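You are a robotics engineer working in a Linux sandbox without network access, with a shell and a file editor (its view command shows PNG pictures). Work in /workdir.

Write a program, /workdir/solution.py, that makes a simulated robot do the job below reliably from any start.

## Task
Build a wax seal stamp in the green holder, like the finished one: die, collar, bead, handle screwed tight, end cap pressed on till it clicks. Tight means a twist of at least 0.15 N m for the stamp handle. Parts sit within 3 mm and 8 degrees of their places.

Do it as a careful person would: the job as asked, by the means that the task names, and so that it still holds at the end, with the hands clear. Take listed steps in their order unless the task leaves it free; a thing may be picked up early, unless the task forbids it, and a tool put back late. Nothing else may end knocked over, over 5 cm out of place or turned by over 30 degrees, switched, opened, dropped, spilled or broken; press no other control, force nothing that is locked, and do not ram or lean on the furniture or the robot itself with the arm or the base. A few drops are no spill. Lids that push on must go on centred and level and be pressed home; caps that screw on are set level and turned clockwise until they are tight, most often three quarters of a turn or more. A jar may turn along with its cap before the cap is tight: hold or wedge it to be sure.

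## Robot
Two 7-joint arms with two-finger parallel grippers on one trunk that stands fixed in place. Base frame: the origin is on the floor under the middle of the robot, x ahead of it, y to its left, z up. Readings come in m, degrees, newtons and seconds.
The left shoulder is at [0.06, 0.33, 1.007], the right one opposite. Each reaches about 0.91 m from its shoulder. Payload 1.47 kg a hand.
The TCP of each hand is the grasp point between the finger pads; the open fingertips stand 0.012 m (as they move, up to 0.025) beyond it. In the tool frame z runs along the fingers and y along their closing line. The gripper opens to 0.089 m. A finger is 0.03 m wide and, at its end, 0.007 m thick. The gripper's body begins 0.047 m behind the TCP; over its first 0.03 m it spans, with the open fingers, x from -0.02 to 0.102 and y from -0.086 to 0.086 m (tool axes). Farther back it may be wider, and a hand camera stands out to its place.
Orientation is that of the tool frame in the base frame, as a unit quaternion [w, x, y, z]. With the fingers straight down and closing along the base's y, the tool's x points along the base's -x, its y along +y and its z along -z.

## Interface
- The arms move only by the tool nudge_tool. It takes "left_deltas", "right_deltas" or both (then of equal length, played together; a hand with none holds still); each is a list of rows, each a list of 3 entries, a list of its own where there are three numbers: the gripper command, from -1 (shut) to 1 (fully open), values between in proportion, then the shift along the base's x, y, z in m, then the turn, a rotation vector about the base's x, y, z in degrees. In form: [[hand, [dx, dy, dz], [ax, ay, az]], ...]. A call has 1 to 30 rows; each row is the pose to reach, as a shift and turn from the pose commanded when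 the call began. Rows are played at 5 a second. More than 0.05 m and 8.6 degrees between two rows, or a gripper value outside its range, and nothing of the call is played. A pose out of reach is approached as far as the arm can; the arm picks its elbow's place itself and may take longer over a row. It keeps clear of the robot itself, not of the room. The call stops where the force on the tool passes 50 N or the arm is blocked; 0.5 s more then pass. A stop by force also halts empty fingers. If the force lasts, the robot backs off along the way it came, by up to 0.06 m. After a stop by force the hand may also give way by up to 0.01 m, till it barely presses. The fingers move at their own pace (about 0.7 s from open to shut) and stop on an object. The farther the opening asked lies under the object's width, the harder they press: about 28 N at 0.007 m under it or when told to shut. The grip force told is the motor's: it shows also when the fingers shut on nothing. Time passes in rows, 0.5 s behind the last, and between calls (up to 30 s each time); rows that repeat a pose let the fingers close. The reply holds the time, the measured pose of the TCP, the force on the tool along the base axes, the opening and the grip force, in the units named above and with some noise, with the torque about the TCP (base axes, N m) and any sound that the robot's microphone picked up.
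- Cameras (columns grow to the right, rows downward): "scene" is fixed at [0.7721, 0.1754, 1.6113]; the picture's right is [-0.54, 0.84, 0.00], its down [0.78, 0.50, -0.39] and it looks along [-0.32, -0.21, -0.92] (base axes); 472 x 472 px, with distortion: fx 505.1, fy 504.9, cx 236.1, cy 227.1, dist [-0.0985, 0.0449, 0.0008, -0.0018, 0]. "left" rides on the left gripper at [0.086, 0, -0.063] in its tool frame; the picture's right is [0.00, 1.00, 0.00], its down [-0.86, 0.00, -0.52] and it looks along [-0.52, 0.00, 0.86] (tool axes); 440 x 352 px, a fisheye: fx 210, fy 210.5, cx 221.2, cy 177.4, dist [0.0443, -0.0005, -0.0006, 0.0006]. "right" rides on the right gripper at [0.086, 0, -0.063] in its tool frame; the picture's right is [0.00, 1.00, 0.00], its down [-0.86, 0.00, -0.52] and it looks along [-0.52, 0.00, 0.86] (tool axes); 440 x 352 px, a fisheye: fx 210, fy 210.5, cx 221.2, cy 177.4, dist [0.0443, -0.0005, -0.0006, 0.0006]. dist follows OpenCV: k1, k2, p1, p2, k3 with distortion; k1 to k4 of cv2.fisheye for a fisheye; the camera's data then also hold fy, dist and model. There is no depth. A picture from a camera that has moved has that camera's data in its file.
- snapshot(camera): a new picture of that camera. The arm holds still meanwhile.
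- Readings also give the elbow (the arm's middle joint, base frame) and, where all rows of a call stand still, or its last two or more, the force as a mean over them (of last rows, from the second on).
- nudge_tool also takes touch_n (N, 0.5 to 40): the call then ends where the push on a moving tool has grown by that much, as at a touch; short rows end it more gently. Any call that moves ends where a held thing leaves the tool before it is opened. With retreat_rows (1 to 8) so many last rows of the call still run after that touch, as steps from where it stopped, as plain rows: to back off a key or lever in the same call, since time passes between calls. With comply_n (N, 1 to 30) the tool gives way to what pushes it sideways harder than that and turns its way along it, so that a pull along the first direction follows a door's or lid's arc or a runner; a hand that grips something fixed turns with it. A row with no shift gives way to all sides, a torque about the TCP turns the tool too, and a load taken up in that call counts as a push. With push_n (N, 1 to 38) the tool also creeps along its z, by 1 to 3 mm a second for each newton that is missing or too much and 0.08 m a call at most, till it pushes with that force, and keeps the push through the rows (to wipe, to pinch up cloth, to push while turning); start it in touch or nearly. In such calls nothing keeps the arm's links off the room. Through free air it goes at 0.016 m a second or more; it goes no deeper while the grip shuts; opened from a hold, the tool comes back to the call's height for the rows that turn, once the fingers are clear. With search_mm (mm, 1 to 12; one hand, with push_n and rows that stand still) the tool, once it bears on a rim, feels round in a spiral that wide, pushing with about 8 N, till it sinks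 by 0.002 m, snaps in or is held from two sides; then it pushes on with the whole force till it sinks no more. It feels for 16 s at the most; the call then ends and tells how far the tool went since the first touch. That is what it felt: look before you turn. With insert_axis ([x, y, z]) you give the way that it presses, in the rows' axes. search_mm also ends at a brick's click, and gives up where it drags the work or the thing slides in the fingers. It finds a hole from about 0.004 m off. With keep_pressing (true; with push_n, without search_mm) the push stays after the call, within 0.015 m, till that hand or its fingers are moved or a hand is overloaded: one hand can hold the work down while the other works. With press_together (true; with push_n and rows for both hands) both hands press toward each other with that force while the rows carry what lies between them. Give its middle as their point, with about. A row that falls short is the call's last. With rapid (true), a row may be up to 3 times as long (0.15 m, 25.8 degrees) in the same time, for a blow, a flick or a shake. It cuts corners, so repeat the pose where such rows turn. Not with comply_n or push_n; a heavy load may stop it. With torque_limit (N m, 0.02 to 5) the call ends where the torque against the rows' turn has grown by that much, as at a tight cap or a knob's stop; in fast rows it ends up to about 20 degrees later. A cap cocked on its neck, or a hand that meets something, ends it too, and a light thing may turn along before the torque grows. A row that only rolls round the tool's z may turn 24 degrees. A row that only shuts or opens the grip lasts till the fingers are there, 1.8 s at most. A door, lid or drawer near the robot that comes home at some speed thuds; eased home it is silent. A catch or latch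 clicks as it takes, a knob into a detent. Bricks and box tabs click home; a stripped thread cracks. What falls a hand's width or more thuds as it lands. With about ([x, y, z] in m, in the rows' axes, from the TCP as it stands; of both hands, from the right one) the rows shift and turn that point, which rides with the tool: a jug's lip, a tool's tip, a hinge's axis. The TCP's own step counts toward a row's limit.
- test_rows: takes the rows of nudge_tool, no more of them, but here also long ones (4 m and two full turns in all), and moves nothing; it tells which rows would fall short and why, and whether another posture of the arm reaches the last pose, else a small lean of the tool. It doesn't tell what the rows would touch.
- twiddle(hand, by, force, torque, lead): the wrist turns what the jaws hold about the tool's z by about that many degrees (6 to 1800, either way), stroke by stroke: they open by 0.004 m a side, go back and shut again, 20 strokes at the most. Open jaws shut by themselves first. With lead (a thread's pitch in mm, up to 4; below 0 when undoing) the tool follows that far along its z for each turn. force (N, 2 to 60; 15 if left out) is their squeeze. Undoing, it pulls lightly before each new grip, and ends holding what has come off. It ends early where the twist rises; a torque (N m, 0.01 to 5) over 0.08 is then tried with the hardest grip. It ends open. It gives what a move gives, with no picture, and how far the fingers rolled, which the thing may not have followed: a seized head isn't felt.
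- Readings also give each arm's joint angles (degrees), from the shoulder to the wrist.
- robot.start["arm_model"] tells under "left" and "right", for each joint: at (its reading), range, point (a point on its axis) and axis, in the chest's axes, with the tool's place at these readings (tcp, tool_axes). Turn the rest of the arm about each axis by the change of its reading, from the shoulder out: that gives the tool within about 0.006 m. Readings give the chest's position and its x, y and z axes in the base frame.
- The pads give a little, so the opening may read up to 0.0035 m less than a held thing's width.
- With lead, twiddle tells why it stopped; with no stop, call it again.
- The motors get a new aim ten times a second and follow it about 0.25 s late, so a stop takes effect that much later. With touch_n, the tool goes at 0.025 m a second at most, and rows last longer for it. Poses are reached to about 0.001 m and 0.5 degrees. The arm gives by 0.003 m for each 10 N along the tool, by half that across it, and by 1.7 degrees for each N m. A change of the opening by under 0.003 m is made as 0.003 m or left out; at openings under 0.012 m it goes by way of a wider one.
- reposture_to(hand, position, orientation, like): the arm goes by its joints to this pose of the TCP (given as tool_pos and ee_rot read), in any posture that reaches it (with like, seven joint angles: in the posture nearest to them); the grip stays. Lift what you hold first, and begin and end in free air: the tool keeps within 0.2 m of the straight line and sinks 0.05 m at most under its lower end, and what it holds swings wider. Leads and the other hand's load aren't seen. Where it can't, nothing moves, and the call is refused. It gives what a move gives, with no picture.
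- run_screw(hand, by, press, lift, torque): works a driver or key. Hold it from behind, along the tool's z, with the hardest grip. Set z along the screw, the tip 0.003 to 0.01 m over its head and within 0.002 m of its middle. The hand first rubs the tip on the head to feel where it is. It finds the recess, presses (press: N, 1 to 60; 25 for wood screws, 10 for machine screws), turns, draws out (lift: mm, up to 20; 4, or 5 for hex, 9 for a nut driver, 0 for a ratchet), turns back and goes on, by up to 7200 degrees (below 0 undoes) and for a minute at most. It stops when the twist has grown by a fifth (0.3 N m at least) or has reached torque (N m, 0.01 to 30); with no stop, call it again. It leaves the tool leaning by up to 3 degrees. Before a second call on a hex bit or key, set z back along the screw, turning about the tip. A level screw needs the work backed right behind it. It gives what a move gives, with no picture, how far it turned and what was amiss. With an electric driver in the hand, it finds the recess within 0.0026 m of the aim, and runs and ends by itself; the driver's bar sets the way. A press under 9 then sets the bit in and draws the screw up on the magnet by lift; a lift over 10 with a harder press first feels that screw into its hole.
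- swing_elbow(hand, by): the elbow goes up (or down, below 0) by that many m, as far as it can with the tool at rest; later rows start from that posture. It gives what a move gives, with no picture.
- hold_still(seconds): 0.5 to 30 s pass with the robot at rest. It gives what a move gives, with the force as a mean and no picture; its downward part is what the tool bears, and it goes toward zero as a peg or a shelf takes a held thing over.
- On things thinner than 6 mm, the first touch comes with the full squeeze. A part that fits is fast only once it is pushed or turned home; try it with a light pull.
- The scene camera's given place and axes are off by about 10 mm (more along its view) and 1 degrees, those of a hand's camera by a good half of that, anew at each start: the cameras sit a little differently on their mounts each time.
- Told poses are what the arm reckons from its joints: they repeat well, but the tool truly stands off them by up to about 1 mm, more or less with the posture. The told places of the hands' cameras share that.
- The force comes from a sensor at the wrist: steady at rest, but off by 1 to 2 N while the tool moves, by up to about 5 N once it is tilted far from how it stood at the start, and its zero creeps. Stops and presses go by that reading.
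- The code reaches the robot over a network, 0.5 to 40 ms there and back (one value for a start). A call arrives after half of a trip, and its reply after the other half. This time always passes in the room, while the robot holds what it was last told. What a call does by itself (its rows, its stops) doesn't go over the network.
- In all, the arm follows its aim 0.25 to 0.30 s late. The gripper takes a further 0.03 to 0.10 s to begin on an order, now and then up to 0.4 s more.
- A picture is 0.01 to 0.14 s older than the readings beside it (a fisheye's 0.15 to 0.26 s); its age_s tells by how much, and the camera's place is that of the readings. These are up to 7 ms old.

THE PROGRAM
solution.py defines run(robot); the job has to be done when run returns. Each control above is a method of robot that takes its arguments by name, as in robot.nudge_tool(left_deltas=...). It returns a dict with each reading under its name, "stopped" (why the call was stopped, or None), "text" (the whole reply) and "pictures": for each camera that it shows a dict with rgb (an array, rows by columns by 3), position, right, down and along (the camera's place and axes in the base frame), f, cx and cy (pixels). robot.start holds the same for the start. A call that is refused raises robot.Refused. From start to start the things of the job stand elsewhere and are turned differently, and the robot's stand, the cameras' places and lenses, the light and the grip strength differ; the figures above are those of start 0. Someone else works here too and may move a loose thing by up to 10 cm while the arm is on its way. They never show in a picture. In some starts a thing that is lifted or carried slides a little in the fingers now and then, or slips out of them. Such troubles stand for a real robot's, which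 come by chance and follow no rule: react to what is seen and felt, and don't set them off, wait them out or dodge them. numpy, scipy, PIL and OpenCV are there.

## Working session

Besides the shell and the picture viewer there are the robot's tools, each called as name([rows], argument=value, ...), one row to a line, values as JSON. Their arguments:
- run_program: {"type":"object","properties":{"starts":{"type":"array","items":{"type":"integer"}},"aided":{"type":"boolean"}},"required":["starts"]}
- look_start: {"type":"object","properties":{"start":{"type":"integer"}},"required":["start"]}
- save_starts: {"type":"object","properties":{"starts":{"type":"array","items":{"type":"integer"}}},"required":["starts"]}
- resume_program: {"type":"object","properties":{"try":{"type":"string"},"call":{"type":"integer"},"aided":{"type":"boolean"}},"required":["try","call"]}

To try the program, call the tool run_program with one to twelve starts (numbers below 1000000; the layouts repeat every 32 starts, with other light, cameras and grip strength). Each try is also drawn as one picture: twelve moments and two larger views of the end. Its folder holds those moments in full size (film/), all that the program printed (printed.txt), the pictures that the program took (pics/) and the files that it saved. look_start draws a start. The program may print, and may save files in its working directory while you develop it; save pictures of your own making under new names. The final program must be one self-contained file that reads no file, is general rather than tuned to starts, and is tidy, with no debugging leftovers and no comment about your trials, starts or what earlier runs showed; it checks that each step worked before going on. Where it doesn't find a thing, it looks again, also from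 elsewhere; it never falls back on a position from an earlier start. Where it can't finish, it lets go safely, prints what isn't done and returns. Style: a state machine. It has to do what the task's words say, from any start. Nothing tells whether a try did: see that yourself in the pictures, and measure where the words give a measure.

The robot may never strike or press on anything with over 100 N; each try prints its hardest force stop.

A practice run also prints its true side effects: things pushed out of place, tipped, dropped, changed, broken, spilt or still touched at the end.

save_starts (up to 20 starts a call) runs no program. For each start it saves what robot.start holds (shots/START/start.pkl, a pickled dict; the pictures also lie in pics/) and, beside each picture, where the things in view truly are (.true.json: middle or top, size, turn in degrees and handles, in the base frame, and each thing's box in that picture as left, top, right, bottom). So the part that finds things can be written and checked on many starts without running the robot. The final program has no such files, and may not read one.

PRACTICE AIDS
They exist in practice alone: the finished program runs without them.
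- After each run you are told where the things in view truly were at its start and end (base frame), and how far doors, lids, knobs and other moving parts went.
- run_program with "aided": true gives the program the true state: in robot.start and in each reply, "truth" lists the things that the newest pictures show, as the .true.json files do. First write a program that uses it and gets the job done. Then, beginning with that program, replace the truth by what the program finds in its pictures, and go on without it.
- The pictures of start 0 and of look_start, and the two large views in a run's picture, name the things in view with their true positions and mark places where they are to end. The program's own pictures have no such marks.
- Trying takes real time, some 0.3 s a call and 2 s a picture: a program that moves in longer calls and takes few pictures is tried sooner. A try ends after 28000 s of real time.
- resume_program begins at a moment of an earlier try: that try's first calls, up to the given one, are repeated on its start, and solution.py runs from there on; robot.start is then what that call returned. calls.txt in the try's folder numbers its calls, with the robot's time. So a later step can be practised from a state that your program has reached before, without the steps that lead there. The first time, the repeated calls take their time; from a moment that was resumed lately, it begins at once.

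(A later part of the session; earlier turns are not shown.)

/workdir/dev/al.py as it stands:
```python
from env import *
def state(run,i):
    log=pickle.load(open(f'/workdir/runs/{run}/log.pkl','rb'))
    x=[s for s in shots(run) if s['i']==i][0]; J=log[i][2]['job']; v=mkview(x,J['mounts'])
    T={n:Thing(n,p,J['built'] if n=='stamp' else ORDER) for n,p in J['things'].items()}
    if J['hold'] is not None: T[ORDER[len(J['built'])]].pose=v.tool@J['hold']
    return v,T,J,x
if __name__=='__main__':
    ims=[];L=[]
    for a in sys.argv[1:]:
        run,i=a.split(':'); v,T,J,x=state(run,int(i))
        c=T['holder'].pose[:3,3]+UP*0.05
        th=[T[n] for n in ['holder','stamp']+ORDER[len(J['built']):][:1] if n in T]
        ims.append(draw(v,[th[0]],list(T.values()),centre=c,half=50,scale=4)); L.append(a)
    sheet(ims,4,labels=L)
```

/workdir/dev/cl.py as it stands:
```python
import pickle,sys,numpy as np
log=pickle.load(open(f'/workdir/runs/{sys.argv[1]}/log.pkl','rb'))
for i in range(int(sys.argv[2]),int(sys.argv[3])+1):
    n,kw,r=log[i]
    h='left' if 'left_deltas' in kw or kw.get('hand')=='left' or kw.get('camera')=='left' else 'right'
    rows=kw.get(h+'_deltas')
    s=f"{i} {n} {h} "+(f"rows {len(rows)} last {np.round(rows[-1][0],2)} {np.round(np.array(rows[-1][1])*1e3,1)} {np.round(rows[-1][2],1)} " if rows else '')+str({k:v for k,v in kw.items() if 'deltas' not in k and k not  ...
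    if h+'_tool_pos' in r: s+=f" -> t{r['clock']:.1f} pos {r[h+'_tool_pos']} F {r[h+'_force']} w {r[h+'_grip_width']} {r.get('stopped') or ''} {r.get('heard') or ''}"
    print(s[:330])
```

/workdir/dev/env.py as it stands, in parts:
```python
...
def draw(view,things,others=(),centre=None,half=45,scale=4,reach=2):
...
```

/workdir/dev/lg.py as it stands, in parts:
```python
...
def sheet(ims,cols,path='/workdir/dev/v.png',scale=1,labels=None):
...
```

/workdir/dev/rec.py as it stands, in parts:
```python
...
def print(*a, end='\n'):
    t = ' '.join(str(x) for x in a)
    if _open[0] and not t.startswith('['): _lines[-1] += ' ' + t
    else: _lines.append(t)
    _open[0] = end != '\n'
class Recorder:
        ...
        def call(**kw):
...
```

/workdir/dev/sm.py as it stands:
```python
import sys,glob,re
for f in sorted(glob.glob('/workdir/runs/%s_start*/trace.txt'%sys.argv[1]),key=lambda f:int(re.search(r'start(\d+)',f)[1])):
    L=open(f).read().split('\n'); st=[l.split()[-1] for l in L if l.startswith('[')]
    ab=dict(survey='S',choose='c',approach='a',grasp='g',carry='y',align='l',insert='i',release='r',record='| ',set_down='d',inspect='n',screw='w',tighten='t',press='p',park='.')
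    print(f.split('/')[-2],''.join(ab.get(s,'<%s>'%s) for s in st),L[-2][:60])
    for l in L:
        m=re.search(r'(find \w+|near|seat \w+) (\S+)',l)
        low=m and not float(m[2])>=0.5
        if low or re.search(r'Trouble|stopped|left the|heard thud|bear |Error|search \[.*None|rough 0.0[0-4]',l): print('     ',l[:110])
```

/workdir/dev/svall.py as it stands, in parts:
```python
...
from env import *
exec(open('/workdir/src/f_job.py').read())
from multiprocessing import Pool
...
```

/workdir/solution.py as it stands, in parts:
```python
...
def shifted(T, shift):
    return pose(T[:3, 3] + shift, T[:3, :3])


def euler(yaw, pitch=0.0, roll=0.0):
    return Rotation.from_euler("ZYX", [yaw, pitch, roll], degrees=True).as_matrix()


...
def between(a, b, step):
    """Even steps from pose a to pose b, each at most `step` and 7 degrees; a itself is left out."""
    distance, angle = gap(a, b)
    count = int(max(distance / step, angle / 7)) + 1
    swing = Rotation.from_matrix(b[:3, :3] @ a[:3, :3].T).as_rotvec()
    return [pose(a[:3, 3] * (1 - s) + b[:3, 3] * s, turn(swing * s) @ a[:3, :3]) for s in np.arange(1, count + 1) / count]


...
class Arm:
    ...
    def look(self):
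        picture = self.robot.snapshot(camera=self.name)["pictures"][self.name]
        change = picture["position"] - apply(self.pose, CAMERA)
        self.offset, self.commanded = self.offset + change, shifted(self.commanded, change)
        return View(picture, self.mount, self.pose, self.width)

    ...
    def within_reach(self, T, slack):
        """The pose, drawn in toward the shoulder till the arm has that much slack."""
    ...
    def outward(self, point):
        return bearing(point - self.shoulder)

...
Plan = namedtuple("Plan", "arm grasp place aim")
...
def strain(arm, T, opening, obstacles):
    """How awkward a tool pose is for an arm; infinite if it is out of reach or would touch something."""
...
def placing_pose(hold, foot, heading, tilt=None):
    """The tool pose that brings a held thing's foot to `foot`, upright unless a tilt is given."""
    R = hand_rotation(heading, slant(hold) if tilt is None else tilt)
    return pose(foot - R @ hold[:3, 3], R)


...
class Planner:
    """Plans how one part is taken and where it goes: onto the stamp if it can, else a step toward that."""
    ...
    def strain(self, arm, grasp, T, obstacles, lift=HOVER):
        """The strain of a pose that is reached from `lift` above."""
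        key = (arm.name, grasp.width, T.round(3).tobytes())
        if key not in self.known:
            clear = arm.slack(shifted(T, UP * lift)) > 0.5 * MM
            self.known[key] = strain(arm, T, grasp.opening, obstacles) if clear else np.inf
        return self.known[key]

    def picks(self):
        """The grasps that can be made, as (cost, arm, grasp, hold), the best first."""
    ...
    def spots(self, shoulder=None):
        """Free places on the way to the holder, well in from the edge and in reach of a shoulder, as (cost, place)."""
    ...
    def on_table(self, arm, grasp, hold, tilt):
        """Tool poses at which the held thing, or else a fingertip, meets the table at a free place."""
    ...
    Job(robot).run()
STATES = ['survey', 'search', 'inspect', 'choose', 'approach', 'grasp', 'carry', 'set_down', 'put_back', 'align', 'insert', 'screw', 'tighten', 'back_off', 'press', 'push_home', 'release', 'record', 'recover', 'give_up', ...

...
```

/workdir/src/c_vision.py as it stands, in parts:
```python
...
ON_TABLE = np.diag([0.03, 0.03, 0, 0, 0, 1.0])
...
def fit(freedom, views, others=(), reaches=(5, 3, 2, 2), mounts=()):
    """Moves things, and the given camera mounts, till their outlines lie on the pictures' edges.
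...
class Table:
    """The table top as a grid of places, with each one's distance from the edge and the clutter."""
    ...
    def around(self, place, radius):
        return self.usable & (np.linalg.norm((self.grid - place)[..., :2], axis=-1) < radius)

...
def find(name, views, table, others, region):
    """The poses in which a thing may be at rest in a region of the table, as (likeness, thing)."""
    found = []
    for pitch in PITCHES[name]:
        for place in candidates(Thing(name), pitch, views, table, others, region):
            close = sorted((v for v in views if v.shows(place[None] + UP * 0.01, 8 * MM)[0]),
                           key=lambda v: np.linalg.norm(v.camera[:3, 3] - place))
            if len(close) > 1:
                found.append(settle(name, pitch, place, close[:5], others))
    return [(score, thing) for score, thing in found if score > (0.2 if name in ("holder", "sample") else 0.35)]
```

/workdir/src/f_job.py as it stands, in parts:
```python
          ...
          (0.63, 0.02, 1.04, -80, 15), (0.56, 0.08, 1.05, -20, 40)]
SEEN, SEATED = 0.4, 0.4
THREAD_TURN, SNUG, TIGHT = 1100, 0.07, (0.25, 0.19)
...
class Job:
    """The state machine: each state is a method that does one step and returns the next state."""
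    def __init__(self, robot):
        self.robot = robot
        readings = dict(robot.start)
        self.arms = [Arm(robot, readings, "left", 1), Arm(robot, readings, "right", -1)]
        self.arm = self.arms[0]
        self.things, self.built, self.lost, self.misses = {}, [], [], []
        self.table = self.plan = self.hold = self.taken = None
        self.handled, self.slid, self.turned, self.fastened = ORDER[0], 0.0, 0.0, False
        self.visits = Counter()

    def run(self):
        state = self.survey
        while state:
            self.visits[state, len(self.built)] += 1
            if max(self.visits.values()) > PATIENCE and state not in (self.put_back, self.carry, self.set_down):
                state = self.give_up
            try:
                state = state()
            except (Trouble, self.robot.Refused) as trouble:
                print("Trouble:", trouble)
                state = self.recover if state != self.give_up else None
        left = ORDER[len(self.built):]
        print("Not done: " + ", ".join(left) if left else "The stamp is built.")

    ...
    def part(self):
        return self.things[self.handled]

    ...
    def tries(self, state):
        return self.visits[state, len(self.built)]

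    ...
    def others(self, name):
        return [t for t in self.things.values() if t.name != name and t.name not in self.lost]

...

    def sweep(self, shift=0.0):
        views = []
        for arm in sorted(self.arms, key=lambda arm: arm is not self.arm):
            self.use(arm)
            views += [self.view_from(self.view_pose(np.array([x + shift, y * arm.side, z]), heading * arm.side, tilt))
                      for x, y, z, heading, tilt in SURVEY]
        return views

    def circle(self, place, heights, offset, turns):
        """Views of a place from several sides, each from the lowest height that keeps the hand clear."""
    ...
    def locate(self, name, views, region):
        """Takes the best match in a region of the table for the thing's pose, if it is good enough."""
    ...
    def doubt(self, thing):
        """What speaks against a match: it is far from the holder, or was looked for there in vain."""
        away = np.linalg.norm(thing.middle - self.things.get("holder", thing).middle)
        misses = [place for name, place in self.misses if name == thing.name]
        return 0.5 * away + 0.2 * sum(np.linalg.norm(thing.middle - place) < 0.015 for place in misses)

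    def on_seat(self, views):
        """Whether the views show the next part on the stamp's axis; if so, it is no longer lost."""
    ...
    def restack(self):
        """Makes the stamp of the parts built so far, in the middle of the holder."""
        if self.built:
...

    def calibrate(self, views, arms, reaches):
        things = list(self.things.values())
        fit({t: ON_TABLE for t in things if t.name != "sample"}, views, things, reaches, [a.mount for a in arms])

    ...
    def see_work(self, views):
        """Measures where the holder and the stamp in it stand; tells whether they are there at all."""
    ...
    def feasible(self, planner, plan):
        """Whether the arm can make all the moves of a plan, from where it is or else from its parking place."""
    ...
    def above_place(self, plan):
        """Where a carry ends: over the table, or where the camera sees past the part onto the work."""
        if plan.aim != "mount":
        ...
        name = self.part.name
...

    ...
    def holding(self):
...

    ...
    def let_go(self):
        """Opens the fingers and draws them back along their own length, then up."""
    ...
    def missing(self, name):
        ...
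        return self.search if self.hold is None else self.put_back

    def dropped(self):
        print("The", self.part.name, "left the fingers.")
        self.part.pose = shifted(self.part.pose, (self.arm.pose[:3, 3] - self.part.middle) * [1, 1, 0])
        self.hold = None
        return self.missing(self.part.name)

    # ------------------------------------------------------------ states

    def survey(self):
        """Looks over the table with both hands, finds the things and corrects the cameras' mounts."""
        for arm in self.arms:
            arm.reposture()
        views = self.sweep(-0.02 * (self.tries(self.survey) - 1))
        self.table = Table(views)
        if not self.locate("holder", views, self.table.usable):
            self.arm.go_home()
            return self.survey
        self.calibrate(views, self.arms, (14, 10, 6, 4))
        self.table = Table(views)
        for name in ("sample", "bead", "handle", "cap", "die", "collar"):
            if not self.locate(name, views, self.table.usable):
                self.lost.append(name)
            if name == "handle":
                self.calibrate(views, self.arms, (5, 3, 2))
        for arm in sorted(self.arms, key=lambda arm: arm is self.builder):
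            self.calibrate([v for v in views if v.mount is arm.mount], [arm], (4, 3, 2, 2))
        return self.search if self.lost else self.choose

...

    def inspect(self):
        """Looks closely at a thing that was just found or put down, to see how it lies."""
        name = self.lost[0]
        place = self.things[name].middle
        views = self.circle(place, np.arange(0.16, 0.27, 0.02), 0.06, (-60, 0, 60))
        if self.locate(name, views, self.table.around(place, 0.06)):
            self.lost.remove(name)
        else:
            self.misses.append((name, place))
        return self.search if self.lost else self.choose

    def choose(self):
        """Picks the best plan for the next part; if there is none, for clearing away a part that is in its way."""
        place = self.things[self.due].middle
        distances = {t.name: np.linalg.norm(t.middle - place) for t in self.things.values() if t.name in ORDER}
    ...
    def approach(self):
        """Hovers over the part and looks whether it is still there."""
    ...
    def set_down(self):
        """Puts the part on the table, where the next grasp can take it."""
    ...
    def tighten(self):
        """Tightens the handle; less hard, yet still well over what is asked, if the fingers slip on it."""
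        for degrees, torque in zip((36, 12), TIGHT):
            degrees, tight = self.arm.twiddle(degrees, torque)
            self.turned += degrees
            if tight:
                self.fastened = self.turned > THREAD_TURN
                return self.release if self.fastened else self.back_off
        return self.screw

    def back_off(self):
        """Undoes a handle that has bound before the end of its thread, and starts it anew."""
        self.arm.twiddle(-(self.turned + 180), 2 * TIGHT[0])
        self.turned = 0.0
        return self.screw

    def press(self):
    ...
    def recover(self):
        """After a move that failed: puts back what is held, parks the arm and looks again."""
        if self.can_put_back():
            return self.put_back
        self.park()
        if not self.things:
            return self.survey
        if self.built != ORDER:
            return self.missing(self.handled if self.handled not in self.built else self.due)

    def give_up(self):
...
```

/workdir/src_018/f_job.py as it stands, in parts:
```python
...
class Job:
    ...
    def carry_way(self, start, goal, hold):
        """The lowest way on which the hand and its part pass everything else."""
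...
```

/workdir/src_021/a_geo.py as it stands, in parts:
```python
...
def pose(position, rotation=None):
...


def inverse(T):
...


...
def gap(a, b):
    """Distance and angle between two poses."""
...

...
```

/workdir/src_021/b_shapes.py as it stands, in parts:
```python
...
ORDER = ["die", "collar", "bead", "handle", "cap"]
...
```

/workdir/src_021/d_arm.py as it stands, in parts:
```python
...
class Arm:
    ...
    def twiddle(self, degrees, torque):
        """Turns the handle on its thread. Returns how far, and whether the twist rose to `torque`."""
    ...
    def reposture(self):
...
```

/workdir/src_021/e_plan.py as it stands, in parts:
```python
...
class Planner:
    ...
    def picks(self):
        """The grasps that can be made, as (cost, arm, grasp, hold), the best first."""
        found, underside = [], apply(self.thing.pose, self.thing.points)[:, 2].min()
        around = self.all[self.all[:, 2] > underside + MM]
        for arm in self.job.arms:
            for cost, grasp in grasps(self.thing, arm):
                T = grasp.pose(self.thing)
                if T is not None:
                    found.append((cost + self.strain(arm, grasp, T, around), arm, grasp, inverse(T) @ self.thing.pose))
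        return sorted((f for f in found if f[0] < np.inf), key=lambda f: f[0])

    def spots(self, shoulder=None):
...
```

```bash
cd /workdir; sed -i 's/for name in ("sample", "bead", "handle", "cap", "die", "collar"):/for name in ("sample", "bead", "handle", "die", "cap", "collar"):/' src/f_job.py; cd dev; sed -i "s/out+=f\" {n\[:3\]} {b\[0\]\[1:\]}\"+('!!WRONG' if err>0.006/out+=f\" {n[:3]} {b[0].lstrip('0')}\"+('!!WRONG' if err>0.02/" svall.py; export OMP_NUM_THREADS=1; time python3 svall.py 015_start[234] 016_start[69] 017_start0 018_start1 018_start[25] 021 | sed 's/hol.*die/die/'
```

```text
015_start2 die .81 cap .80(.48L) col .75(.53L)
015_start3 die .83 cap .94(.41L) col .74(.58L)
015_start4 die .81 cap .81(.49L@0.64,-0.31) col .64(.58L)
016_start6 die .91 cap .93(.47L) col .78(.66L)
016_start9 die .84 cap .92(.52L) col .76(.51L)
017_start0 die .79 cap .94(.48L) col .86(.60L)
018_start1 die .74 cap .93(.48L) col .89(.56L)
018_start10 die .68 cap .71(.46L) col .57(.36L)
018_start13 die .49 cap .72(.45L) col .79(.59L)
018_start18 die .84 cap .88(.49L) col .69(.43L)
018_start21 die .89 cap .92(.46L) col .70(.47L)
018_start5 die .82 cap .94(.42L) col .70(.47L)
021_start12 die .58 cap .73(.39L) col .66(.68L@0.86,0.37)
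021_start13 die .59 cap .75(.43L) col .77(.62L@0.81,-0.01)
021_start16 die .76 cap .77(.42L) col .69(.48L)
021_start17 die .89 cap .95(.46L) col .93(.65L)
021_start20 die .83 cap .88(.43L) col .68(.47L)
021_start25 die .87 cap .90(.44L) col .69(.56L@0.82,-0.01)
021_start30 die .84 cap .89(.39L) col .81(.56L)
021_start7 die .89 cap .95(.48L) col .85(.56L)
real	4m40.350s
user	8m58.257s
sys	0m10.189s
```

```bash
cd /workdir; python3 - <<'E'
def sub(f,a,b):
    s=open(f).read(); assert s.count(a)==1,(f,a,s.count(a)); open(f,'w').write(s.replace(a,b))
j='src/f_job.py'
s=open(j).read()
a=s.index('    def survey(self):'); b=s.index('    def inspect(self):')
s=s[:a]+'''    def prepare(self):
        """Brings both arms into an easy posture."""
        for arm in self.arms:
            arm.reposture()
        return self.survey

    def survey(self):
        """Looks over the table with both hands, finds all things anew and corrects the cameras' mounts."""
        views = self.sweep(0.02 * (self.tries(self.survey) % 3 - 1))
        doubtful, self.lost = self.lost, [name for name in SEARCH_ORDER if name not in self.built]
        self.table = Table(views)
        for name in list(self.lost):
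            if self.locate(name, views, self.table.usable):
                self.lost.remove(name)
            if "holder" in self.lost:
                return self.survey
            if name in ("holder", "handle"):
                self.calibrate(views, self.arms, (14, 10, 6, 4) if name == "holder" else (5, 3, 2))
                self.table = Table(views)
        for arm in sorted(self.arms, key=lambda arm: arm is self.builder):
            self.calibrate([v for v in views if v.mount is arm.mount], [arm], (4, 3, 2, 2))
        self.lost = list(dict.fromkeys(doubtful + self.lost))
        return self.search if self.lost else self.choose

    def search(self):
        """Looks for a lost thing from above where it was last."""
        name = self.lost[0]
        if name not in self.things:
            return self.survey
        place = self.things[name].middle
        views = self.circle(place, [0.25], 0.06, (-50, 0, 50))
        if name == self.due and gap(pose(place), self.things["holder"].pose)[0] < 0.15:
            if self.see_work(views) and self.on_seat(views):
                return self.record
        return self.inspect if self.locate(name, views, self.table.around(place, 0.15)) else self.survey

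'''+s[b:]
open(j,'w').write(s)
sub(j,"state = self.survey\n","state = self.prepare\n")
sub(j,'''SEEN, SEATED''','''SEARCH_ORDER = ["holder", "sample", "bead", "handle", "die", "cap", "collar"]
SEEN, SEATED''')
sub(j,'''        things = list(self.things.values())
        fit({t: ON_TABLE''','''        things = self.others("")
        fit({t: ON_TABLE''')
sub(j,'''        """What speaks against a match: it is far from the holder, or was looked for there in vain."""
        away = np.linalg.norm(thing.middle - self.things.get("holder", thing).middle)
        misses = [place for name, place in self.misses if name == thing.name]
        return 0.5 * away + 0.2 * sum(np.linalg.norm(thing.middle - place) < 0.015 for place in misses)
''','''        """What speaks against a match: it is far from the holder, was sought there in vain, or lies on its side untouched."""
        away = np.linalg.norm(thing.middle - self.things.get("holder", thing).middle)
        misses = sum(name == thing.name and np.linalg.norm(thing.middle - place) < 0.015 for name, place in self.misses)
        return 0.5 * away + 0.2 * misses + 0.1 * (thing.lying and thing.name not in self.things)
''')
sub(j,'''        if not self.things:
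            return self.survey
        if self.built != ORDER:
            return self.missing(self.handled if self.handled not in self.built else self.due)
''','''        if self.built != ORDER:
            return self.missing(self.handled) if self.handled in self.things else self.survey
''')
sub(j,"def sweep(self, shift=0.0):","def sweep(self, shift):")
E
cat dev/sab.py; grep -n "handled" src/f_job.py
```

```text
# dev only: drop parts by opening the fingers, and record how they lie
def _shoot(self, n):
    self.state_name = 'search'
    t = self.robot.truth[n]; place = np.array(t['centre']) * [1, 1, 0] + UP * (self.table + 0.25); out = self.arm.outward(place)
    for aside, turned in ((-0.05, -30), (0.05, 30)): self.view_from(place + aside * euler(out)[:, 1], out + turned, 20)
    t = self.robot.truth[n]; print('   fell', n, t['centre'], t['tilt'], t['yaw'])
    place = np.array(t['centre']) * [1, 1, 0] + UP * (self.table + 0.17); out = self.arm.outward(place)
    for turned in (-50, 0, 50): self.view_from(place + 0.04 * euler(out + turned)[:, 0], out + turned, 10)
def _choose(self):
    rng = np.random.default_rng(int(self.things['holder'].pose[0, 3] * 1e5))
    for n in ('collar', 'bead', 'cap', 'die'):
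        part = self.things[n]; P = Planner(self, part)
        cost, arm, angles, T = P.picks()[0]
        self.use(arm); arm.opening = opening_for(part)
        arm.go(arm.route(arm.commanded, shifted(T, UP * HOVER), self.cruise))
        v = arm.look(); fit({part: freedom(0.01, 20)}, [v], self.others(n), (7, 5, 3, 2, 2))
        if not likeness(part, [v], self.others(n))[0] > FOUND: print('moved', n); continue
        T = grasp_pose(part, *angles); arm.go([shifted(T, UP * 0.03)]); arm.feel(T, 5, step=4 * MM); arm.grip(hold_on(part)[1] - 0.009)
        place = P.spots()[0][1]; tilt = rng.uniform(55, 85) if n != 'cap' else rng.uniform(70, 88)
        G = arm.within_reach(pose(place + UP * rng.uniform(0.06, 0.08), hand_rotation(arm.outward(place) + 20 * arm.side, tilt)), 0.01)
        r = arm.follow(arm.route(arm.commanded, G, self.cruise), step=0.02); arm.grip(0.06); arm.follow([shifted(arm.commanded, UP * 0.08)])
        self.state_name = 'search'; arm.look(); _shoot(self, n)
        part.pose = shifted(part.pose, np.array(self.robot.truth[n]['centre']) - part.middle)
    self.arm.go_home(self.cruise)
Job.choose = _choose
27:        self.handled, self.slid, self.turned, self.fastened = ORDER[0], 0.0, 0.0, False
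53:        return self.things[self.handled]
287:        for self.handled in sorted((name for name in distances if distances[name] < 0.07), key=distances.get):
294:        self.handled = self.due
454:        name = self.handled = self.due
468:            return self.missing(self.handled) if self.handled in self.things else self.survey
```

```bash
cd /workdir; cat > dev/sab.py <<'E'

# ---- dev only: stage faults to exercise the recoveries
import os
_rng = np.random.default_rng(int.from_bytes(os.urandom(4), 'little'))
_done = set()
def _once(key):
    if key in _done: return False
    _done.add(key); return True
_carry0, _choose0, _press0, _tighten0 = Job.carry, Job.choose, Job.press, Job.tighten
def _carry(self):
    if 'drop' in SAB and self.plan.place is not self.taken and _rng.random() < 0.8 and _once(('drop', self.handled)):
        self.state_name = 'carry'; arm = self.arm
        way = Planner(self, self.part).carry_way(arm, self.plan.grasp, self.hold, arm.commanded, self.above_place(self.plan))
        way = way[:-1:2] + way[-2:]; k = int(_rng.integers(1, len(way)))
        poses = []; here = arm.commanded
        for T in way: poses += between(here, T, 0.036); here = T
        poses = (poses + [here] * 6)[:30]; k = min(k, len(poses) - 7)
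        rows = arm.rows(poses)
        for r in rows[arm.name + '_deltas'][k:k + 3]: r[0] += 0.4
        arm.call('nudge_tool', poses[-1], **rows)
        print('[%d] SAB-drop' % (len(self.robot.log) - 1)); t = self.robot.truth[self.handled]; print('   fell', self.handled, k, len(way), t['centre'], t['tilt'])
        if not self.holding(): return self.dropped()
    if 'holder' in SAB and self.plan.aim == 'mount' and len(self.built) == SAB_AT and _once('holder'):
        print('[%d] SAB-holder' % (len(self.robot.log) - 1))
        d = euler(_rng.uniform(0, 360))[:, 0] * 0.06
        self.things['holder'].pose = shifted(self.things['holder'].pose, d); self.restack(); self.plan = self.plan._replace(place=self.arm.within_reach(shifted(self.plan.place, d), 0.03))
    return _carry0(self)
def _topple(self, name, turn_by, beside=None):
    self.handled = name; self.state_name = 'survey'; part = self.part; P = Planner(self, part); P.free = P.spots()[:6]
    for cost, arm, grasp, hold in P.picks():
        if beside is None: opts = sorted(P.on_table(arm, grasp, hold, min(grasp.tilt + turn_by, 75)), key=lambda o: o[0])
        else:
            opts = [(0, placing_pose(hold, self.things[beside].pose[:3, 3] + euler(h)[:, 0] * 0.0275, h)) for h in arm.outward(part.middle) + _rng.permutation(np.arange(-80, 81, 40))]
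            opts = [o for o in opts if strain(arm, o[1], grasp.opening, P.all) < np.inf]
        if opts and (beside or grasp.tilt <= 0) and self.feasible(P, Plan(arm, grasp, opts[0][1], 'lay')):
            self.plan = Plan(arm, grasp, opts[0][1], 'lay'); break
    else: print('   no topple', name); return
    if self.approach() != self.grasp: self.lost.clear(); return
    if self.grasp() != self.carry or _carry0(self) != self.set_down: self.lost.clear(); return
    self.set_down(); self.lost.clear(); self.arm.look(); t = self.robot.truth[name]; print('   toppled', name, t['centre'], t['tilt'], t['yaw'])
    part.pose = shifted(part.pose, np.array(t['centre']) - part.middle)
def _choose(self):
    if 'topple' in SAB and _once('topple'):
        for name in TOPPLE: _topple(self, name, 80)
        print('[%d] SAB-toppled' % (len(self.robot.log) - 1))
        self.lost = list(TOPPLE); return self.search
    if 'block' in SAB and _once('block'):
        _topple(self, 'bead', 0, 'collar'); _topple(self, 'cap', 0, 'collar')
        print('[%d] SAB-blocked' % (len(self.robot.log) - 1))
        return self.survey
    return _choose0(self)
def _press(self):
    if 'press' in SAB and _once('press'):
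        print('[%d] SAB-nopress' % (len(self.robot.log) - 1)); return self.release
    return _press0(self)
def _tighten(self):
    if 'bind' in SAB and _once('bind'):
        print('[%d] SAB-bind' % (len(self.robot.log) - 1)); self.turned = 400.0
    return _tighten0(self)
Job.carry, Job.choose, Job.press, Job.tighten = _carry, _choose, _press, _tighten
SAB_AT = int(_rng.integers(0, 5))
E
cat > dev/build.sh <<'E'
#!/bin/bash
cd /workdir
if [ "$1" = final ]; then cat src/[a-f]_*.py > solution.py; else
(cat src/[a-f]_*.py; python3 - <<'P'
import re
s=open('/workdir/src/f_job.py').read()
print('STATES =',re.findall(r'def (\w+)\(self\):',s[s.index('---- states'):]))
P
cat dev/rec.py
if [ -n "$1" ]; then echo "SAB = '$1'; TOPPLE = '$2'.split()"; cat dev/sab.py; fi) > solution.py; fi
python3 -c "import ast;ast.parse(open('/workdir/solution.py').read())"
E
python3 - <<'E'
s=open('/workdir/dev/sm.py').read()
s=s.replace("ab=dict(survey='S'","ab=dict(prepare='',search='?',survey='S'").replace("r'Trouble|","r'fell|toppl|Traceback|Trouble|")
s=s.replace("m=re.search(r'(find \\w+|near|seat \\w+) (\\S+)',l)","m=re.search(r'(find \\w+|near|seat \\w+) (\\S+)',l) if 'find sample' not in l else None")
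open('/workdir/dev/sm.py','w').write(s)
E
dev/build.sh "drop holder press bind"
```

```text
(no output)
```

run_program(starts=[34,35,36,38], aided=true)

```text
start 34: the program ran to its end; ended at 1249 s after 254 calls; force stops 0; side effects: none; picture: runs/022_start34/film.png
truly, at the start (base frame, m): die holder middle [0.64, 0.057, 0.773], turned 113.0 degrees; square bee die middle [0.631, 0.191, 0.784], turned 125.0 degrees; stamp collar middle [0.746, 0.203, 0.766], turned -93.0 degrees; porcelain bead middle [0.706, 0.254, 0.766], turned -84.0 degrees; stamp handle middle [0.639, -0.18, 0.775], turned 116.0 degrees; brass end cap middle [0.753, -0.008, 0.766], turned 20.0 degrees; finished seal stamp middle [0.69, -0.115, 0.811], turned -100.0 degrees
truly, at the end (base frame, m): die holder middle [0.64, 0.057, 0.773], turned 110.0 degrees; square bee die middle [0.64, 0.057, 0.806], turned -162.0 degrees; stamp collar middle [0.64, 0.057, 0.801], turned -106.0 degrees; porcelain bead middle [0.64, 0.057, 0.813], turned -103.0 degrees; stamp handle middle [0.64, 0.057, 0.849], turned 175.0 degrees; brass end cap middle [0.753, -0.008, 0.766], turned 20.0 degrees
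truly, parts that move: black album cover turns from 0 (shut) to 178 (open) degrees: -0 at the start, -0 to -0 on the way, -0 at the end; top check of the blue pad turns from 0 (shut) to 170 (open) degrees: -0 at the start, -0 to -0 on the way, -0 at the end; top check of the purple pad turns from 0 (shut) to 170 (open) degrees: -0 at the start, -0 to -0 on the way, -0 at the end
Not done: handle, cap

start 35: the program ran to its end; ended at 849 s after 350 calls; force stops 0; side effects: none; picture: runs/022_start35/film.png
truly, at the start (base frame, m): die holder middle [0.665, 0.036, 0.773], turned 173.0 degrees; square bee die middle [0.657, 0.26, 0.784], turned -177.0 degrees; stamp collar middle [0.712, 0.241, 0.766], turned -174.0 degrees; porcelain bead middle [0.78, 0.027, 0.766], turned 76.0 degrees; stamp handle middle [0.563, 0.186, 0.775], turned -140.0 degrees; brass end cap middle [0.635, 0.157, 0.766], turned 34.0 degrees; finished seal stamp middle [0.69, -0.115, 0.811], turned -100.0 degrees
truly, at the end (base frame, m): die holder middle [0.665, 0.036, 0.773], turned 173.0 degrees; square bee die middle [0.666, 0.036, 0.806], turned 173.0 degrees; stamp collar middle [0.666, 0.035, 0.801], turned 177.0 degrees; porcelain bead middle [0.666, 0.035, 0.813], turned 78.0 degrees; stamp handle middle [0.594, 0.194, 0.775], turned -158.0 degrees; brass end cap middle [0.631, 0.167, 0.766], turned 57.0 degrees
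truly, parts that move: black album cover turns from 0 (shut) to 178 (open) degrees: -0 at the start, -0 to -0 on the way, -0 at the end; top check of the blue pad turns from 0 (shut) to 170 (open) degrees: -0 at the start, -0 to -0 on the way, -0 at the end; top check of the purple pad turns from 0 (shut) to 170 (open) degrees: -0 at the start, -0 to -0 on the way, -0 at the end
Not done: handle, cap

start 36: the program ran to its end; ended at 1816 s after 302 calls; force stops 0; side effects: none; picture: runs/022_start36/film.png
truly, at the start (base frame, m): die holder middle [0.66, 0.046, 0.773], turned -136.0 degrees; square bee die middle [0.715, -0.108, 0.784], turned -168.0 degrees; stamp collar middle [0.575, -0.287, 0.766], turned -165.0 degrees; porcelain bead middle [0.641, -0.087, 0.766], turned -102.0 degrees; stamp handle middle [0.545, -0.067, 0.775], turned 136.0 degrees; brass end cap middle [0.634, -0.159, 0.766], turned 105.0 degrees; finished seal stamp middle [0.64, -0.315, 0.811], turned -100.0 degrees
truly, at the end (base frame, m): die holder middle [0.66, 0.046, 0.773], turned -140.0 degrees; square bee die middle [0.66, 0.046, 0.806], turned -141.0 degrees; stamp collar middle [0.661, 0.046, 0.801], turned -132.0 degrees; porcelain bead middle [0.66, 0.045, 0.813], turned -77.0 degrees; stamp handle middle [0.66, 0.046, 0.849], turned 180.0 degrees; brass end cap middle [0.634, -0.159, 0.766], turned 105.0 degrees; finished seal stamp middle [0.64, -0.315, 0.811], turned -100.0 degrees
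truly, parts that move: red diamond book cover turns from 0 (shut) to 178 (open) degrees: -0 at the start, -0 to -0 on the way, -0 at the end; top check of the blue pad turns from 0 (shut) to 170 (open) degrees: -0 at the start, -0 to -0 on the way, -0 at the end; top check of the purple pad turns from 0 (shut) to 170 (open) degrees: -0 at the start, -0 to -0 on the way, -0 at the end
Not done: handle, cap

start 38: the program ran to its end; ended at 1788 s after 320 calls; force stops 0; side effects: none; picture: runs/022_start38/film.png
truly, at the start (base frame, m): die holder middle [0.626, 0.067, 0.773], turned -92.0 degrees; square bee die middle [0.645, -0.047, 0.784], turned 155.0 degrees; stamp collar middle [0.706, 0.121, 0.766], turned 93.0 degrees; porcelain bead middle [0.745, -0.223, 0.766], turned -170.0 degrees; stamp handle middle [0.611, -0.2, 0.775], turned 169.0 degrees; brass end cap middle [0.723, -0.082, 0.766], turned -34.0 degrees; finished seal stamp middle [0.69, -0.315, 0.811], turned -100.0 degrees
truly, at the end (base frame, m): die holder middle [0.616, 0.081, 0.773], turned -96.0 degrees; square bee die middle [0.616, 0.081, 0.806], turned 173.0 degrees; stamp collar middle [0.617, 0.08, 0.801], turned 76.0 degrees; porcelain bead middle [0.617, 0.081, 0.813], turned -20.0 degrees; stamp handle middle [0.616, 0.081, 0.849], turned 1.0 degrees; brass end cap middle [0.723, -0.082, 0.766], turned -34.0 degrees; finished seal stamp middle [0.69, -0.315, 0.811], turned -100.0 degrees
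truly, parts that move: red diamond book cover turns from 0 (shut) to 178 (open) degrees: -0 at the start, -0 to -0 on the way, -0 at the end
Not done: handle, cap
```

```bash
cd /workdir; python3 dev/sm.py 022 | cut -c1-330
```

```text
022_start34 Scag<SAB-drop>?ncagydncagylir| cag<SAB-drop>?ncagylir| cag<SAB-drop>?ncagylir| cagy?ncag<SAB-drop>?ncagydncagyliw<SAB-bind>t<back_off>wt<back_off>wt<back_off>wtwtwtwtwtwtwtwtwt<give_up>. Not done: handle, cap
         fell die 6 9 [0.607, 0.138, 0.769] 104
      The die left the fingers.
         holder [-0.14  0.1 ] 1.0    seat die 0.0
         find die 0.36 *[0.605 0.137 0.769]L
         fell collar 4 12 [0.708, 0.158, 0.766] 0
      The collar left the fingers.
         seat collar 0.27
         fell bead 5 13 [0.679, 0.179, 0.766] 0
      The bead left the fingers.
         seat bead 0.0
         stopped: stopped in row 19 (right hand): the held thing left the tool; the commanded pose is now the measur
      The handle left the fingers.
         fell handle 6 7 [0.591, -0.164, 0.775] 81
      The handle left the fingers.
022_start35 Scag<SAB-drop>yli<put_back>ydncagylir| cagylir| cag<SAB-drop>?ncagylir| cag<SAB-drop>?ncag?ncag?ncag?ncag?ncag?ncag?ncag?ncag?ncag?ncag?ncag?n<give_up>. Not done: handle, cap
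         fell die 10 13 [0.653, 0.04, 0.812] 1
         search [-0.66 -0.03] rest -1.5 [3.2, -1.7, 7.3] None
         fell bead 2 10 [0.761, 0.024, 0.766] 0
      The bead left the fingers.
         seat bead 0.0
         fell handle 5 10 [0.594, 0.194, 0.775] 82
      The handle left the fingers.
022_start36 Scag<SAB-drop>?ncagylir| cag<SAB-drop>?S?nca?ncagylir| cag<SAB-holder>yl<put_back>ydn?ncag<SAB-drop>?ncagylir| cag<SAB-drop>?ncagydncagyliw<SAB-bind>t<back_off>wt<back_off>wt<back_off>wt<back_off>wt<back_off>wt<back_off>wtwtwtwtwtwt<give_up>. Not done: handle, cap
         fell die 2 10 [0.694, -0.041, 0.784] 0
      The die left the fingers.
         holder [0.21 0.04] 1.0    seat die 0.0
         search [-1.77 -3.48] rest 0.8 [-2.7, -3.9, 2.4] stopped in row 3 (right hand): it sank and bears again, or 
         fell collar 5 18 [0.568, -0.171, 0.766] 0
      The collar left the fingers.
         seat collar 0.28
         find collar 0
         near 0.03 [ 2.  -1.1]
         search [-0.15  0.55] rest 1.3 [0.6, 0.1, 0.4] stopped in row 3 (right hand): it sank and bears again, or is
         fell bead 5 10 [0.631, -0.027, 0.766] 180
      The bead left the fingers.
         seat bead 0.0
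         fell handle 9 10 [0.553, -0.062, 0.775] 81
      The handle left the fingers.
         seat handle 0.0
         stopped: the grip shut on nothing
022_start38 Scag<SAB-drop>?ncagylir| cag<SAB-drop>?ncagyllilir| cag<SAB-holder>yl<put_back>ydn?ncag<SAB-drop>?ncagylir| cagydncag<SAB-drop>?ncagydncagydnca?ncagyliw<SAB-bind>t<back_off>wt<back_off>wt<back_off>wt<back_off>wt<back_off>wt<back_off>wt<back_off>wtwtwtwtwt<give_up>. Not done: handle, cap
         fell die 3 8 [0.637, -0.003, 0.784] 0
      The die left the fingers.
         holder [-0.15  0.24] 1.0    seat die 0.0
         fell collar 6 9 [0.652, 0.089, 0.791] 24
      The collar left the fingers.
         seat collar 0.26
         search [2.01 1.92] rest 20.6 [0.8, -1.7, -1.9] stopped in row 3 (left hand): it sank and bears again, or is
         fell bead 11 18 [0.644, -0.004, 0.766] 0
      The bead left the fingers.
         seat bead 0.0
         fell handle 2 10 [0.645, -0.006, 0.775] 81
      The handle left the fingers.
         seat handle 0.0
         near 0.0 [-0.7 -0.2]
         seat handle 0.0
         stopped: it has come off its thread and is still held
```

```bash
cd /workdir/dev; grep -n -A32 "fell handle" ../runs/022_start35/trace.txt | cut -c1-150 | grep -v " pic "; grep -A70 "SAB-bind" ../runs/022_start38/trace.txt | grep -v "^\[" | cut -c1-100 | paste -sd' ' | sed 's/  */ /g'
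```

```text
109:   fell handle 5 10 [0.594, 0.194, 0.775] 82
110-The handle left the fingers.
111-[114 297s] search
112-   find handle 0.95 *[0.593 0.193 0.774]L
113-[120 310s] inspect
117-   find handle 0.94 *[0.593 0.194 0.774]L
118-[126 328s] choose
119-handle left stand [ 22. -30.   0.] 0 False [-9. 52.  0.] [0.6  0.25]
120-[127 328s] approach
122-   near 0.87 [ 0.1 -1.9]
123-[129 336s] grasp
124-[134 344s] search
125-   find handle 0.92 *[0.593 0.194 0.774]L
126-[140 357s] inspect
130-   find handle 0.94 *[0.593 0.194 0.774]L
131-[146 374s] choose
132-handle left stand [ 21. -30.   0.] 0 False [-9. 52.  0.] [0.6  0.25]
133-[147 374s] approach
135-   near 0.87 [ 0.  -1.8]
136-[149 381s] grasp
137-[154 389s] search
138-   find handle 0.92 *[0.593 0.194 0.774]L
139-[160 402s] inspect
 twiddle 36 0.25 16.0 True 0.8733 twiddle -596.0 0.5 -596.0 False 0.8762 twiddle 540 0.07 540.0 False 0.8747 twiddle 540 0.07 21.0 True 0.8744 twiddle 36 0.25 10.0 True 0.8745 twiddle -751.0 0.5 -751.0 False 0.8781 twiddle 540 0.07 540.0 False 0.877 twiddle 540 0.07 191.0 True 0.8768 twiddle 36 0.25 10.0 True 0.877 twiddle -921.0 0.5 -921.0 False 0.8814 twiddle 540 0.07 540.0 False 0.8807 twiddle 540 0.07 344.0 True 0.8812 twiddle 36 0.25 10.0 True 0.8809 stopped: it has come off its thread and is still held twiddle -1074.0 0.5 -210.0 True 0.8864 twiddle 540 0.07 441.0 True 0.885 twiddle 36 0.25 16.0 True 0.8852 twiddle -637.0 0.5 -637.0 False 0.8879 twiddle 540 0.07 540.0 False 0.8865 twiddle 540 0.07 69.0 True 0.8874 twiddle 36 0.25 10.0 True 0.8876 twiddle -799.0 0.5 -799.0 False 0.892 twiddle 540 0.07 540.0 False 0.8913 twiddle 540 0.07 205.0 True 0.8908 twiddle 36 0.25 10.0 True 0.891 twiddle -935.0 0.5 -935.0 False 0.8986 twiddle 540 0.07 540.0 False 0.9005 twiddle 540 0.07 375.0 True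 0.8996 twiddle 36 0.25 36.0 False 0.8994 twiddle 12 0.19 12.0 False 0.8994 twiddle 540 0.07 2.0 True 0.8989 twiddle 36 0.25 36.0 False 0.8993 twiddle 12 0.19 12.0 False 0.8994 twiddle 540 0.07 2.0 True 0.8993 twiddle 36 0.25 36.0 False 0.8994 twiddle 12 0.19 12.0 False 0.8998 twiddle 540 0.07 2.0 True 0.8996 twiddle 36 0.25 36.0 False 0.8995 twiddle 12 0.19 12.0 False 0.8994 twiddle 540 0.07 2.0 True 0.8993
```

```bash
cd /workdir/dev; python3 cl.py 022_start35 128 134;  python3 - <<'E'
from env import *
from al import state
ims=[];L=[]
for run,i in [('022_start35',124+2),('022_start35',129)]:
    v,T,J,x=state(run,i)
    ims.append(draw(v,[T['handle'],T['cap']],list(T.values()),half=90,scale=3)); L.append(run+':%d'%i)
    print(T['cap'].middle*1e3,x['truth']['cap'])
sheet(ims,2,labels=L)
E
```

```text
128 nudge_tool left rows 21 last 0.07 [ 31.7  18.6 -17.1] [-22.3  33.5 -23. ] {} -> t335.5 pos [0.6148, 0.2018, 0.8261] F [-0.1, -0.4, 0.2] w 0.0475  
129 snapshot left {}
130 nudge_tool left rows 4 last 0.07 [-0.4 -0.4 -4.7] [ 0.  -0.   1.9] {} -> t336.9 pos [0.6144, 0.2019, 0.8214] F [0.1, -0.1, 0.2] w 0.0475  
131 nudge_tool left rows 9 last 0.07 [  0.   0. -30.] [0. 0. 0.] {'touch_n': 4} -> t339.1 pos [0.6146, 0.2018, 0.7991] F [0.0, 0.0, 1.0] w 0.0475 stopped in row 8 (left hand): the force on the tool changed by as much as was asked; the commanded pose now lies on the row's line, as far along as the tool got 
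132 nudge_tool left rows 4 last 0.07 [ 0.   0.  -8.4] [0. 0. 0.] {'touch_n': 6} -> t340.2 pos [0.615, 0.2016, 0.799] F [-0.2, 0.2, 1.6] w 0.0472 stopped in row 3 (left hand): the force on the tool changed by as much as was asked; the commanded pose now lies on the row's line, as far along as the tool got 
133 nudge_tool left rows 3 last 0.38 [0. 0. 0.] [0. 0. 0.] {} -> t341.6 pos [0.615, 0.2016, 0.7991] F [0.2, -0.6, 0.3] w 0.0611  
134 nudge_tool left rows 9 last 0.38 [ 0.  0. 45.] [0. 0. 0.] {} -> t343.9 pos [0.6142, 0.2019, 0.844] F [0.2, -0.4, 0.4] w 0.0611  
[634.35 156.6  765.2 ] {'name': 'brass end cap', 'centre': [0.626, 0.171, 0.766], 'size': [0.027, 0.027, 0.012], 'yaw': 58.0, 'tilt': 0, 'foot_top_z': [0.76, 0.772]}
[634.35 156.6  765.2 ] {'name': 'brass end cap', 'centre': [0.626, 0.171, 0.766], 'size': [0.027, 0.027, 0.012], 'yaw': 58.0, 'tilt': 0, 'foot_top_z': [0.76, 0.772]}
```

View /workdir/dev/v.png

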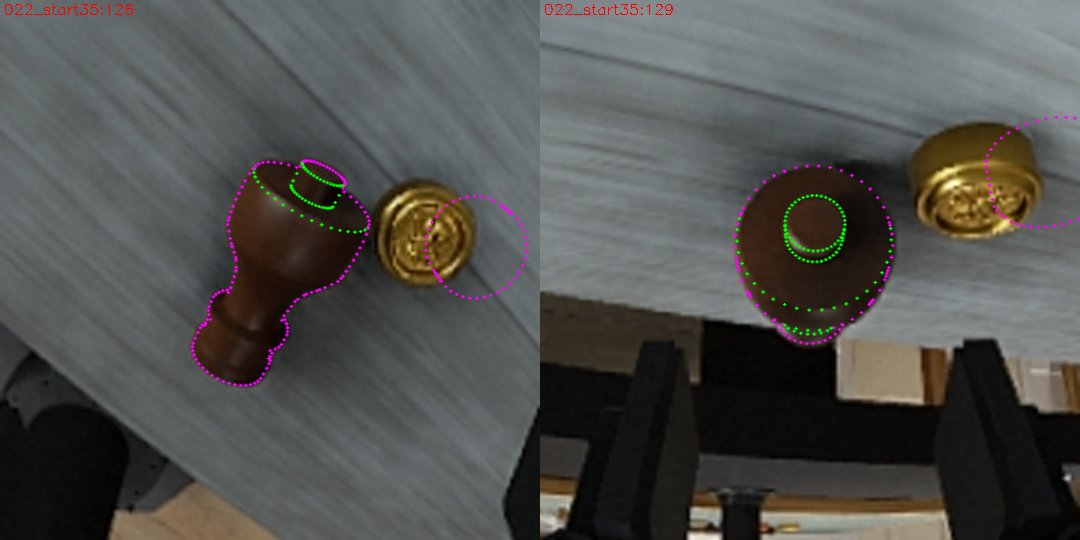

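```bash
cd /workdir; python3 - <<'E'
def sub(f,a,b):
    s=open(f).read(); assert s.count(a)==1,(f,a,s.count(a)); open(f,'w').write(s.replace(a,b))
c='src/c_vision.py'; j='src/f_job.py'; e='src/e_plan.py'
sub(c,'''score > (0.2 if name in ("holder", "sample") else 0.35)]''','''score > (0.35 if name == "collar" else 0.22)]''')
sub(j,'''        """Looks closely at a thing that was just found or put down, to see how it lies."""''','''        """Looks closely at a thing that was just found or put down, to see how it and its neighbours lie."""''')
sub(j,'''        else:
            self.misses.append((name, place))
''','''        else:
            self.misses.append((name, place))
        for other in self.others(name):
            if other.name in ORDER and np.linalg.norm(other.middle - place) < 0.08:
                self.locate(other.name, views, self.table.around(other.middle, 0.04))
''')
sub(j,'''        if name not in self.things:
            return self.survey
''','''        if name not in self.things or self.tries(self.search) % 4 == 0:
            return self.survey
''')
sub(j,'''        if not self.holding():
            self.let_go()
            return self.missing(part.name)
''','''        if not self.holding():
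            self.failed_grasps.append(T)
            self.let_go()
            return self.missing(part.name)
''')
sub(j,"self.things, self.built, self.lost, self.misses = {}, [], [], []","self.things, self.built, self.lost, self.misses, self.failed_grasps = {}, [], [], [], []")
sub(e,'''                if T is not None:
                    found.append((cost + self.strain(arm, grasp, T, around), arm, grasp, inverse(T) @ self.thing.pose))
''','''                if T is not None:
                    cost += 3 * sum(np.less(gap(T, failed), (0.012, 20)).all() for failed in self.job.failed_grasps)
                    found.append((cost + self.strain(arm, grasp, T, around), arm, grasp, inverse(T) @ self.thing.pose))
''')
sub(j,'''                return self.release if self.fastened else self.back_off
        return self.screw
''','''                return self.release if self.fastened else self.back_off
        return self.release
''')
sub(j,'''        self.arm.twiddle(-(self.turned + 180), 2 * TIGHT[0])
        self.turned = 0.0
        return self.screw
''','''        self.arm.twiddle(-1800, 2 * TIGHT[0])
        self.turned = 0.0
        return self.release
''')
sub(j,'''"""Undoes a handle that has bound before the end of its thread, and starts it anew."""''','''"""Undoes a handle that has bound before the end of its thread, so that it can be started anew."""''')
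E
grep -B8 -A8 "near 0.03" runs/022_start36/trace.txt | cut -c1-120;  grep -B5 -A5 "near 0.0 " runs/022_start38/trace.txt | cut -c1-120; grep -A12 "fell die" runs/022_start34/trace.txt | cut -c1-120
```

```text
   pic 102 true-believed [ 0.5 -1.2  0. ] tilt 0 yaw -154.0
   pic 104 true-believed [ 0.5 -1.2  0. ] tilt 0 yaw -154.0
   pic 106 true-believed [ 0.5 -1.2  0. ] tilt 0 yaw -154.0
   find collar 0.75 *[ 0.568 -0.17   0.766]U 0.42 [ 0.57  -0.173  0.77 ]L
[106 315s] choose
collar right mount [17.  0.  0.] 0 False [32. -0.  0.] [0.66 0.04]
[107 315s] approach
   pic 109 true-believed [-17.7 -86.9   0. ] tilt 0 yaw -161.0
   near 0.03 [ 2.  -1.1]
[109 321s] search
   find collar 0.83 *[ 0.549 -0.256  0.766]U 0.62 [ 0.547 -0.252  0.77 ]L
[115 333s] inspect
   pic 117 true-believed [ 0.8 -1.4  0. ] tilt 0 yaw -161.0
   pic 119 true-believed [ 0.8 -1.4  0. ] tilt 0 yaw -161.0
   pic 121 true-believed [ 0.8 -1.4  0. ] tilt 0 yaw -161.0
   find collar 0.72 *[ 0.549 -0.256  0.766]U 0.41 [ 0.55  -0.259  0.77 ]L
[121 351s] choose
   find handle 0.92 *[ 0.615 -0.043  0.789]U
[244 667s] choose
handle left mount [-34.   0.   0.] 0 False [-24.  -0.   0.] [0.61 0.08]
[246 674s] approach
   pic 248 true-believed [-40.4 -43.    0. ] tilt 0 yaw -88.0
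   near 0.0 [-0.7 -0.2]
[248 681s] search
   holder [2.48 0.89] 0.97 stamp [ 0.09 -0.4 ] [0.71]
   seat handle 0.0
   find handle 0.90 *[ 0.576 -0.086  0.789]U
[255 699s] inspect
   fell die 6 9 [0.607, 0.138, 0.769] 104
The die left the fingers.
[31 105s] search
   holder [-0.14  0.1 ] 1.0    seat die 0.0
   find die 0.36 *[0.605 0.137 0.769]L
[37 116s] inspect
   pic 39 true-believed [2.3 0.4 0.1] tilt 104 yaw -69.0
   pic 41 true-believed [2.3 0.4 0.1] tilt 104 yaw -69.0
   pic 43 true-believed [2.3 0.4 0.1] tilt 104 yaw -69.0
   find die 0.58 *[0.604 0.137 0.769]L 0.36 [0.604 0.139 0.772]L
[43 134s] choose
die left stand [291.  45.   0.] -11 False [ 44. -30.   0.] [0.64 0.19]
[44 134s] approach
```

```bash
cd /workdir; dev/build.sh "topple press" "die collar bead cap"
```

```text
(no output)
```

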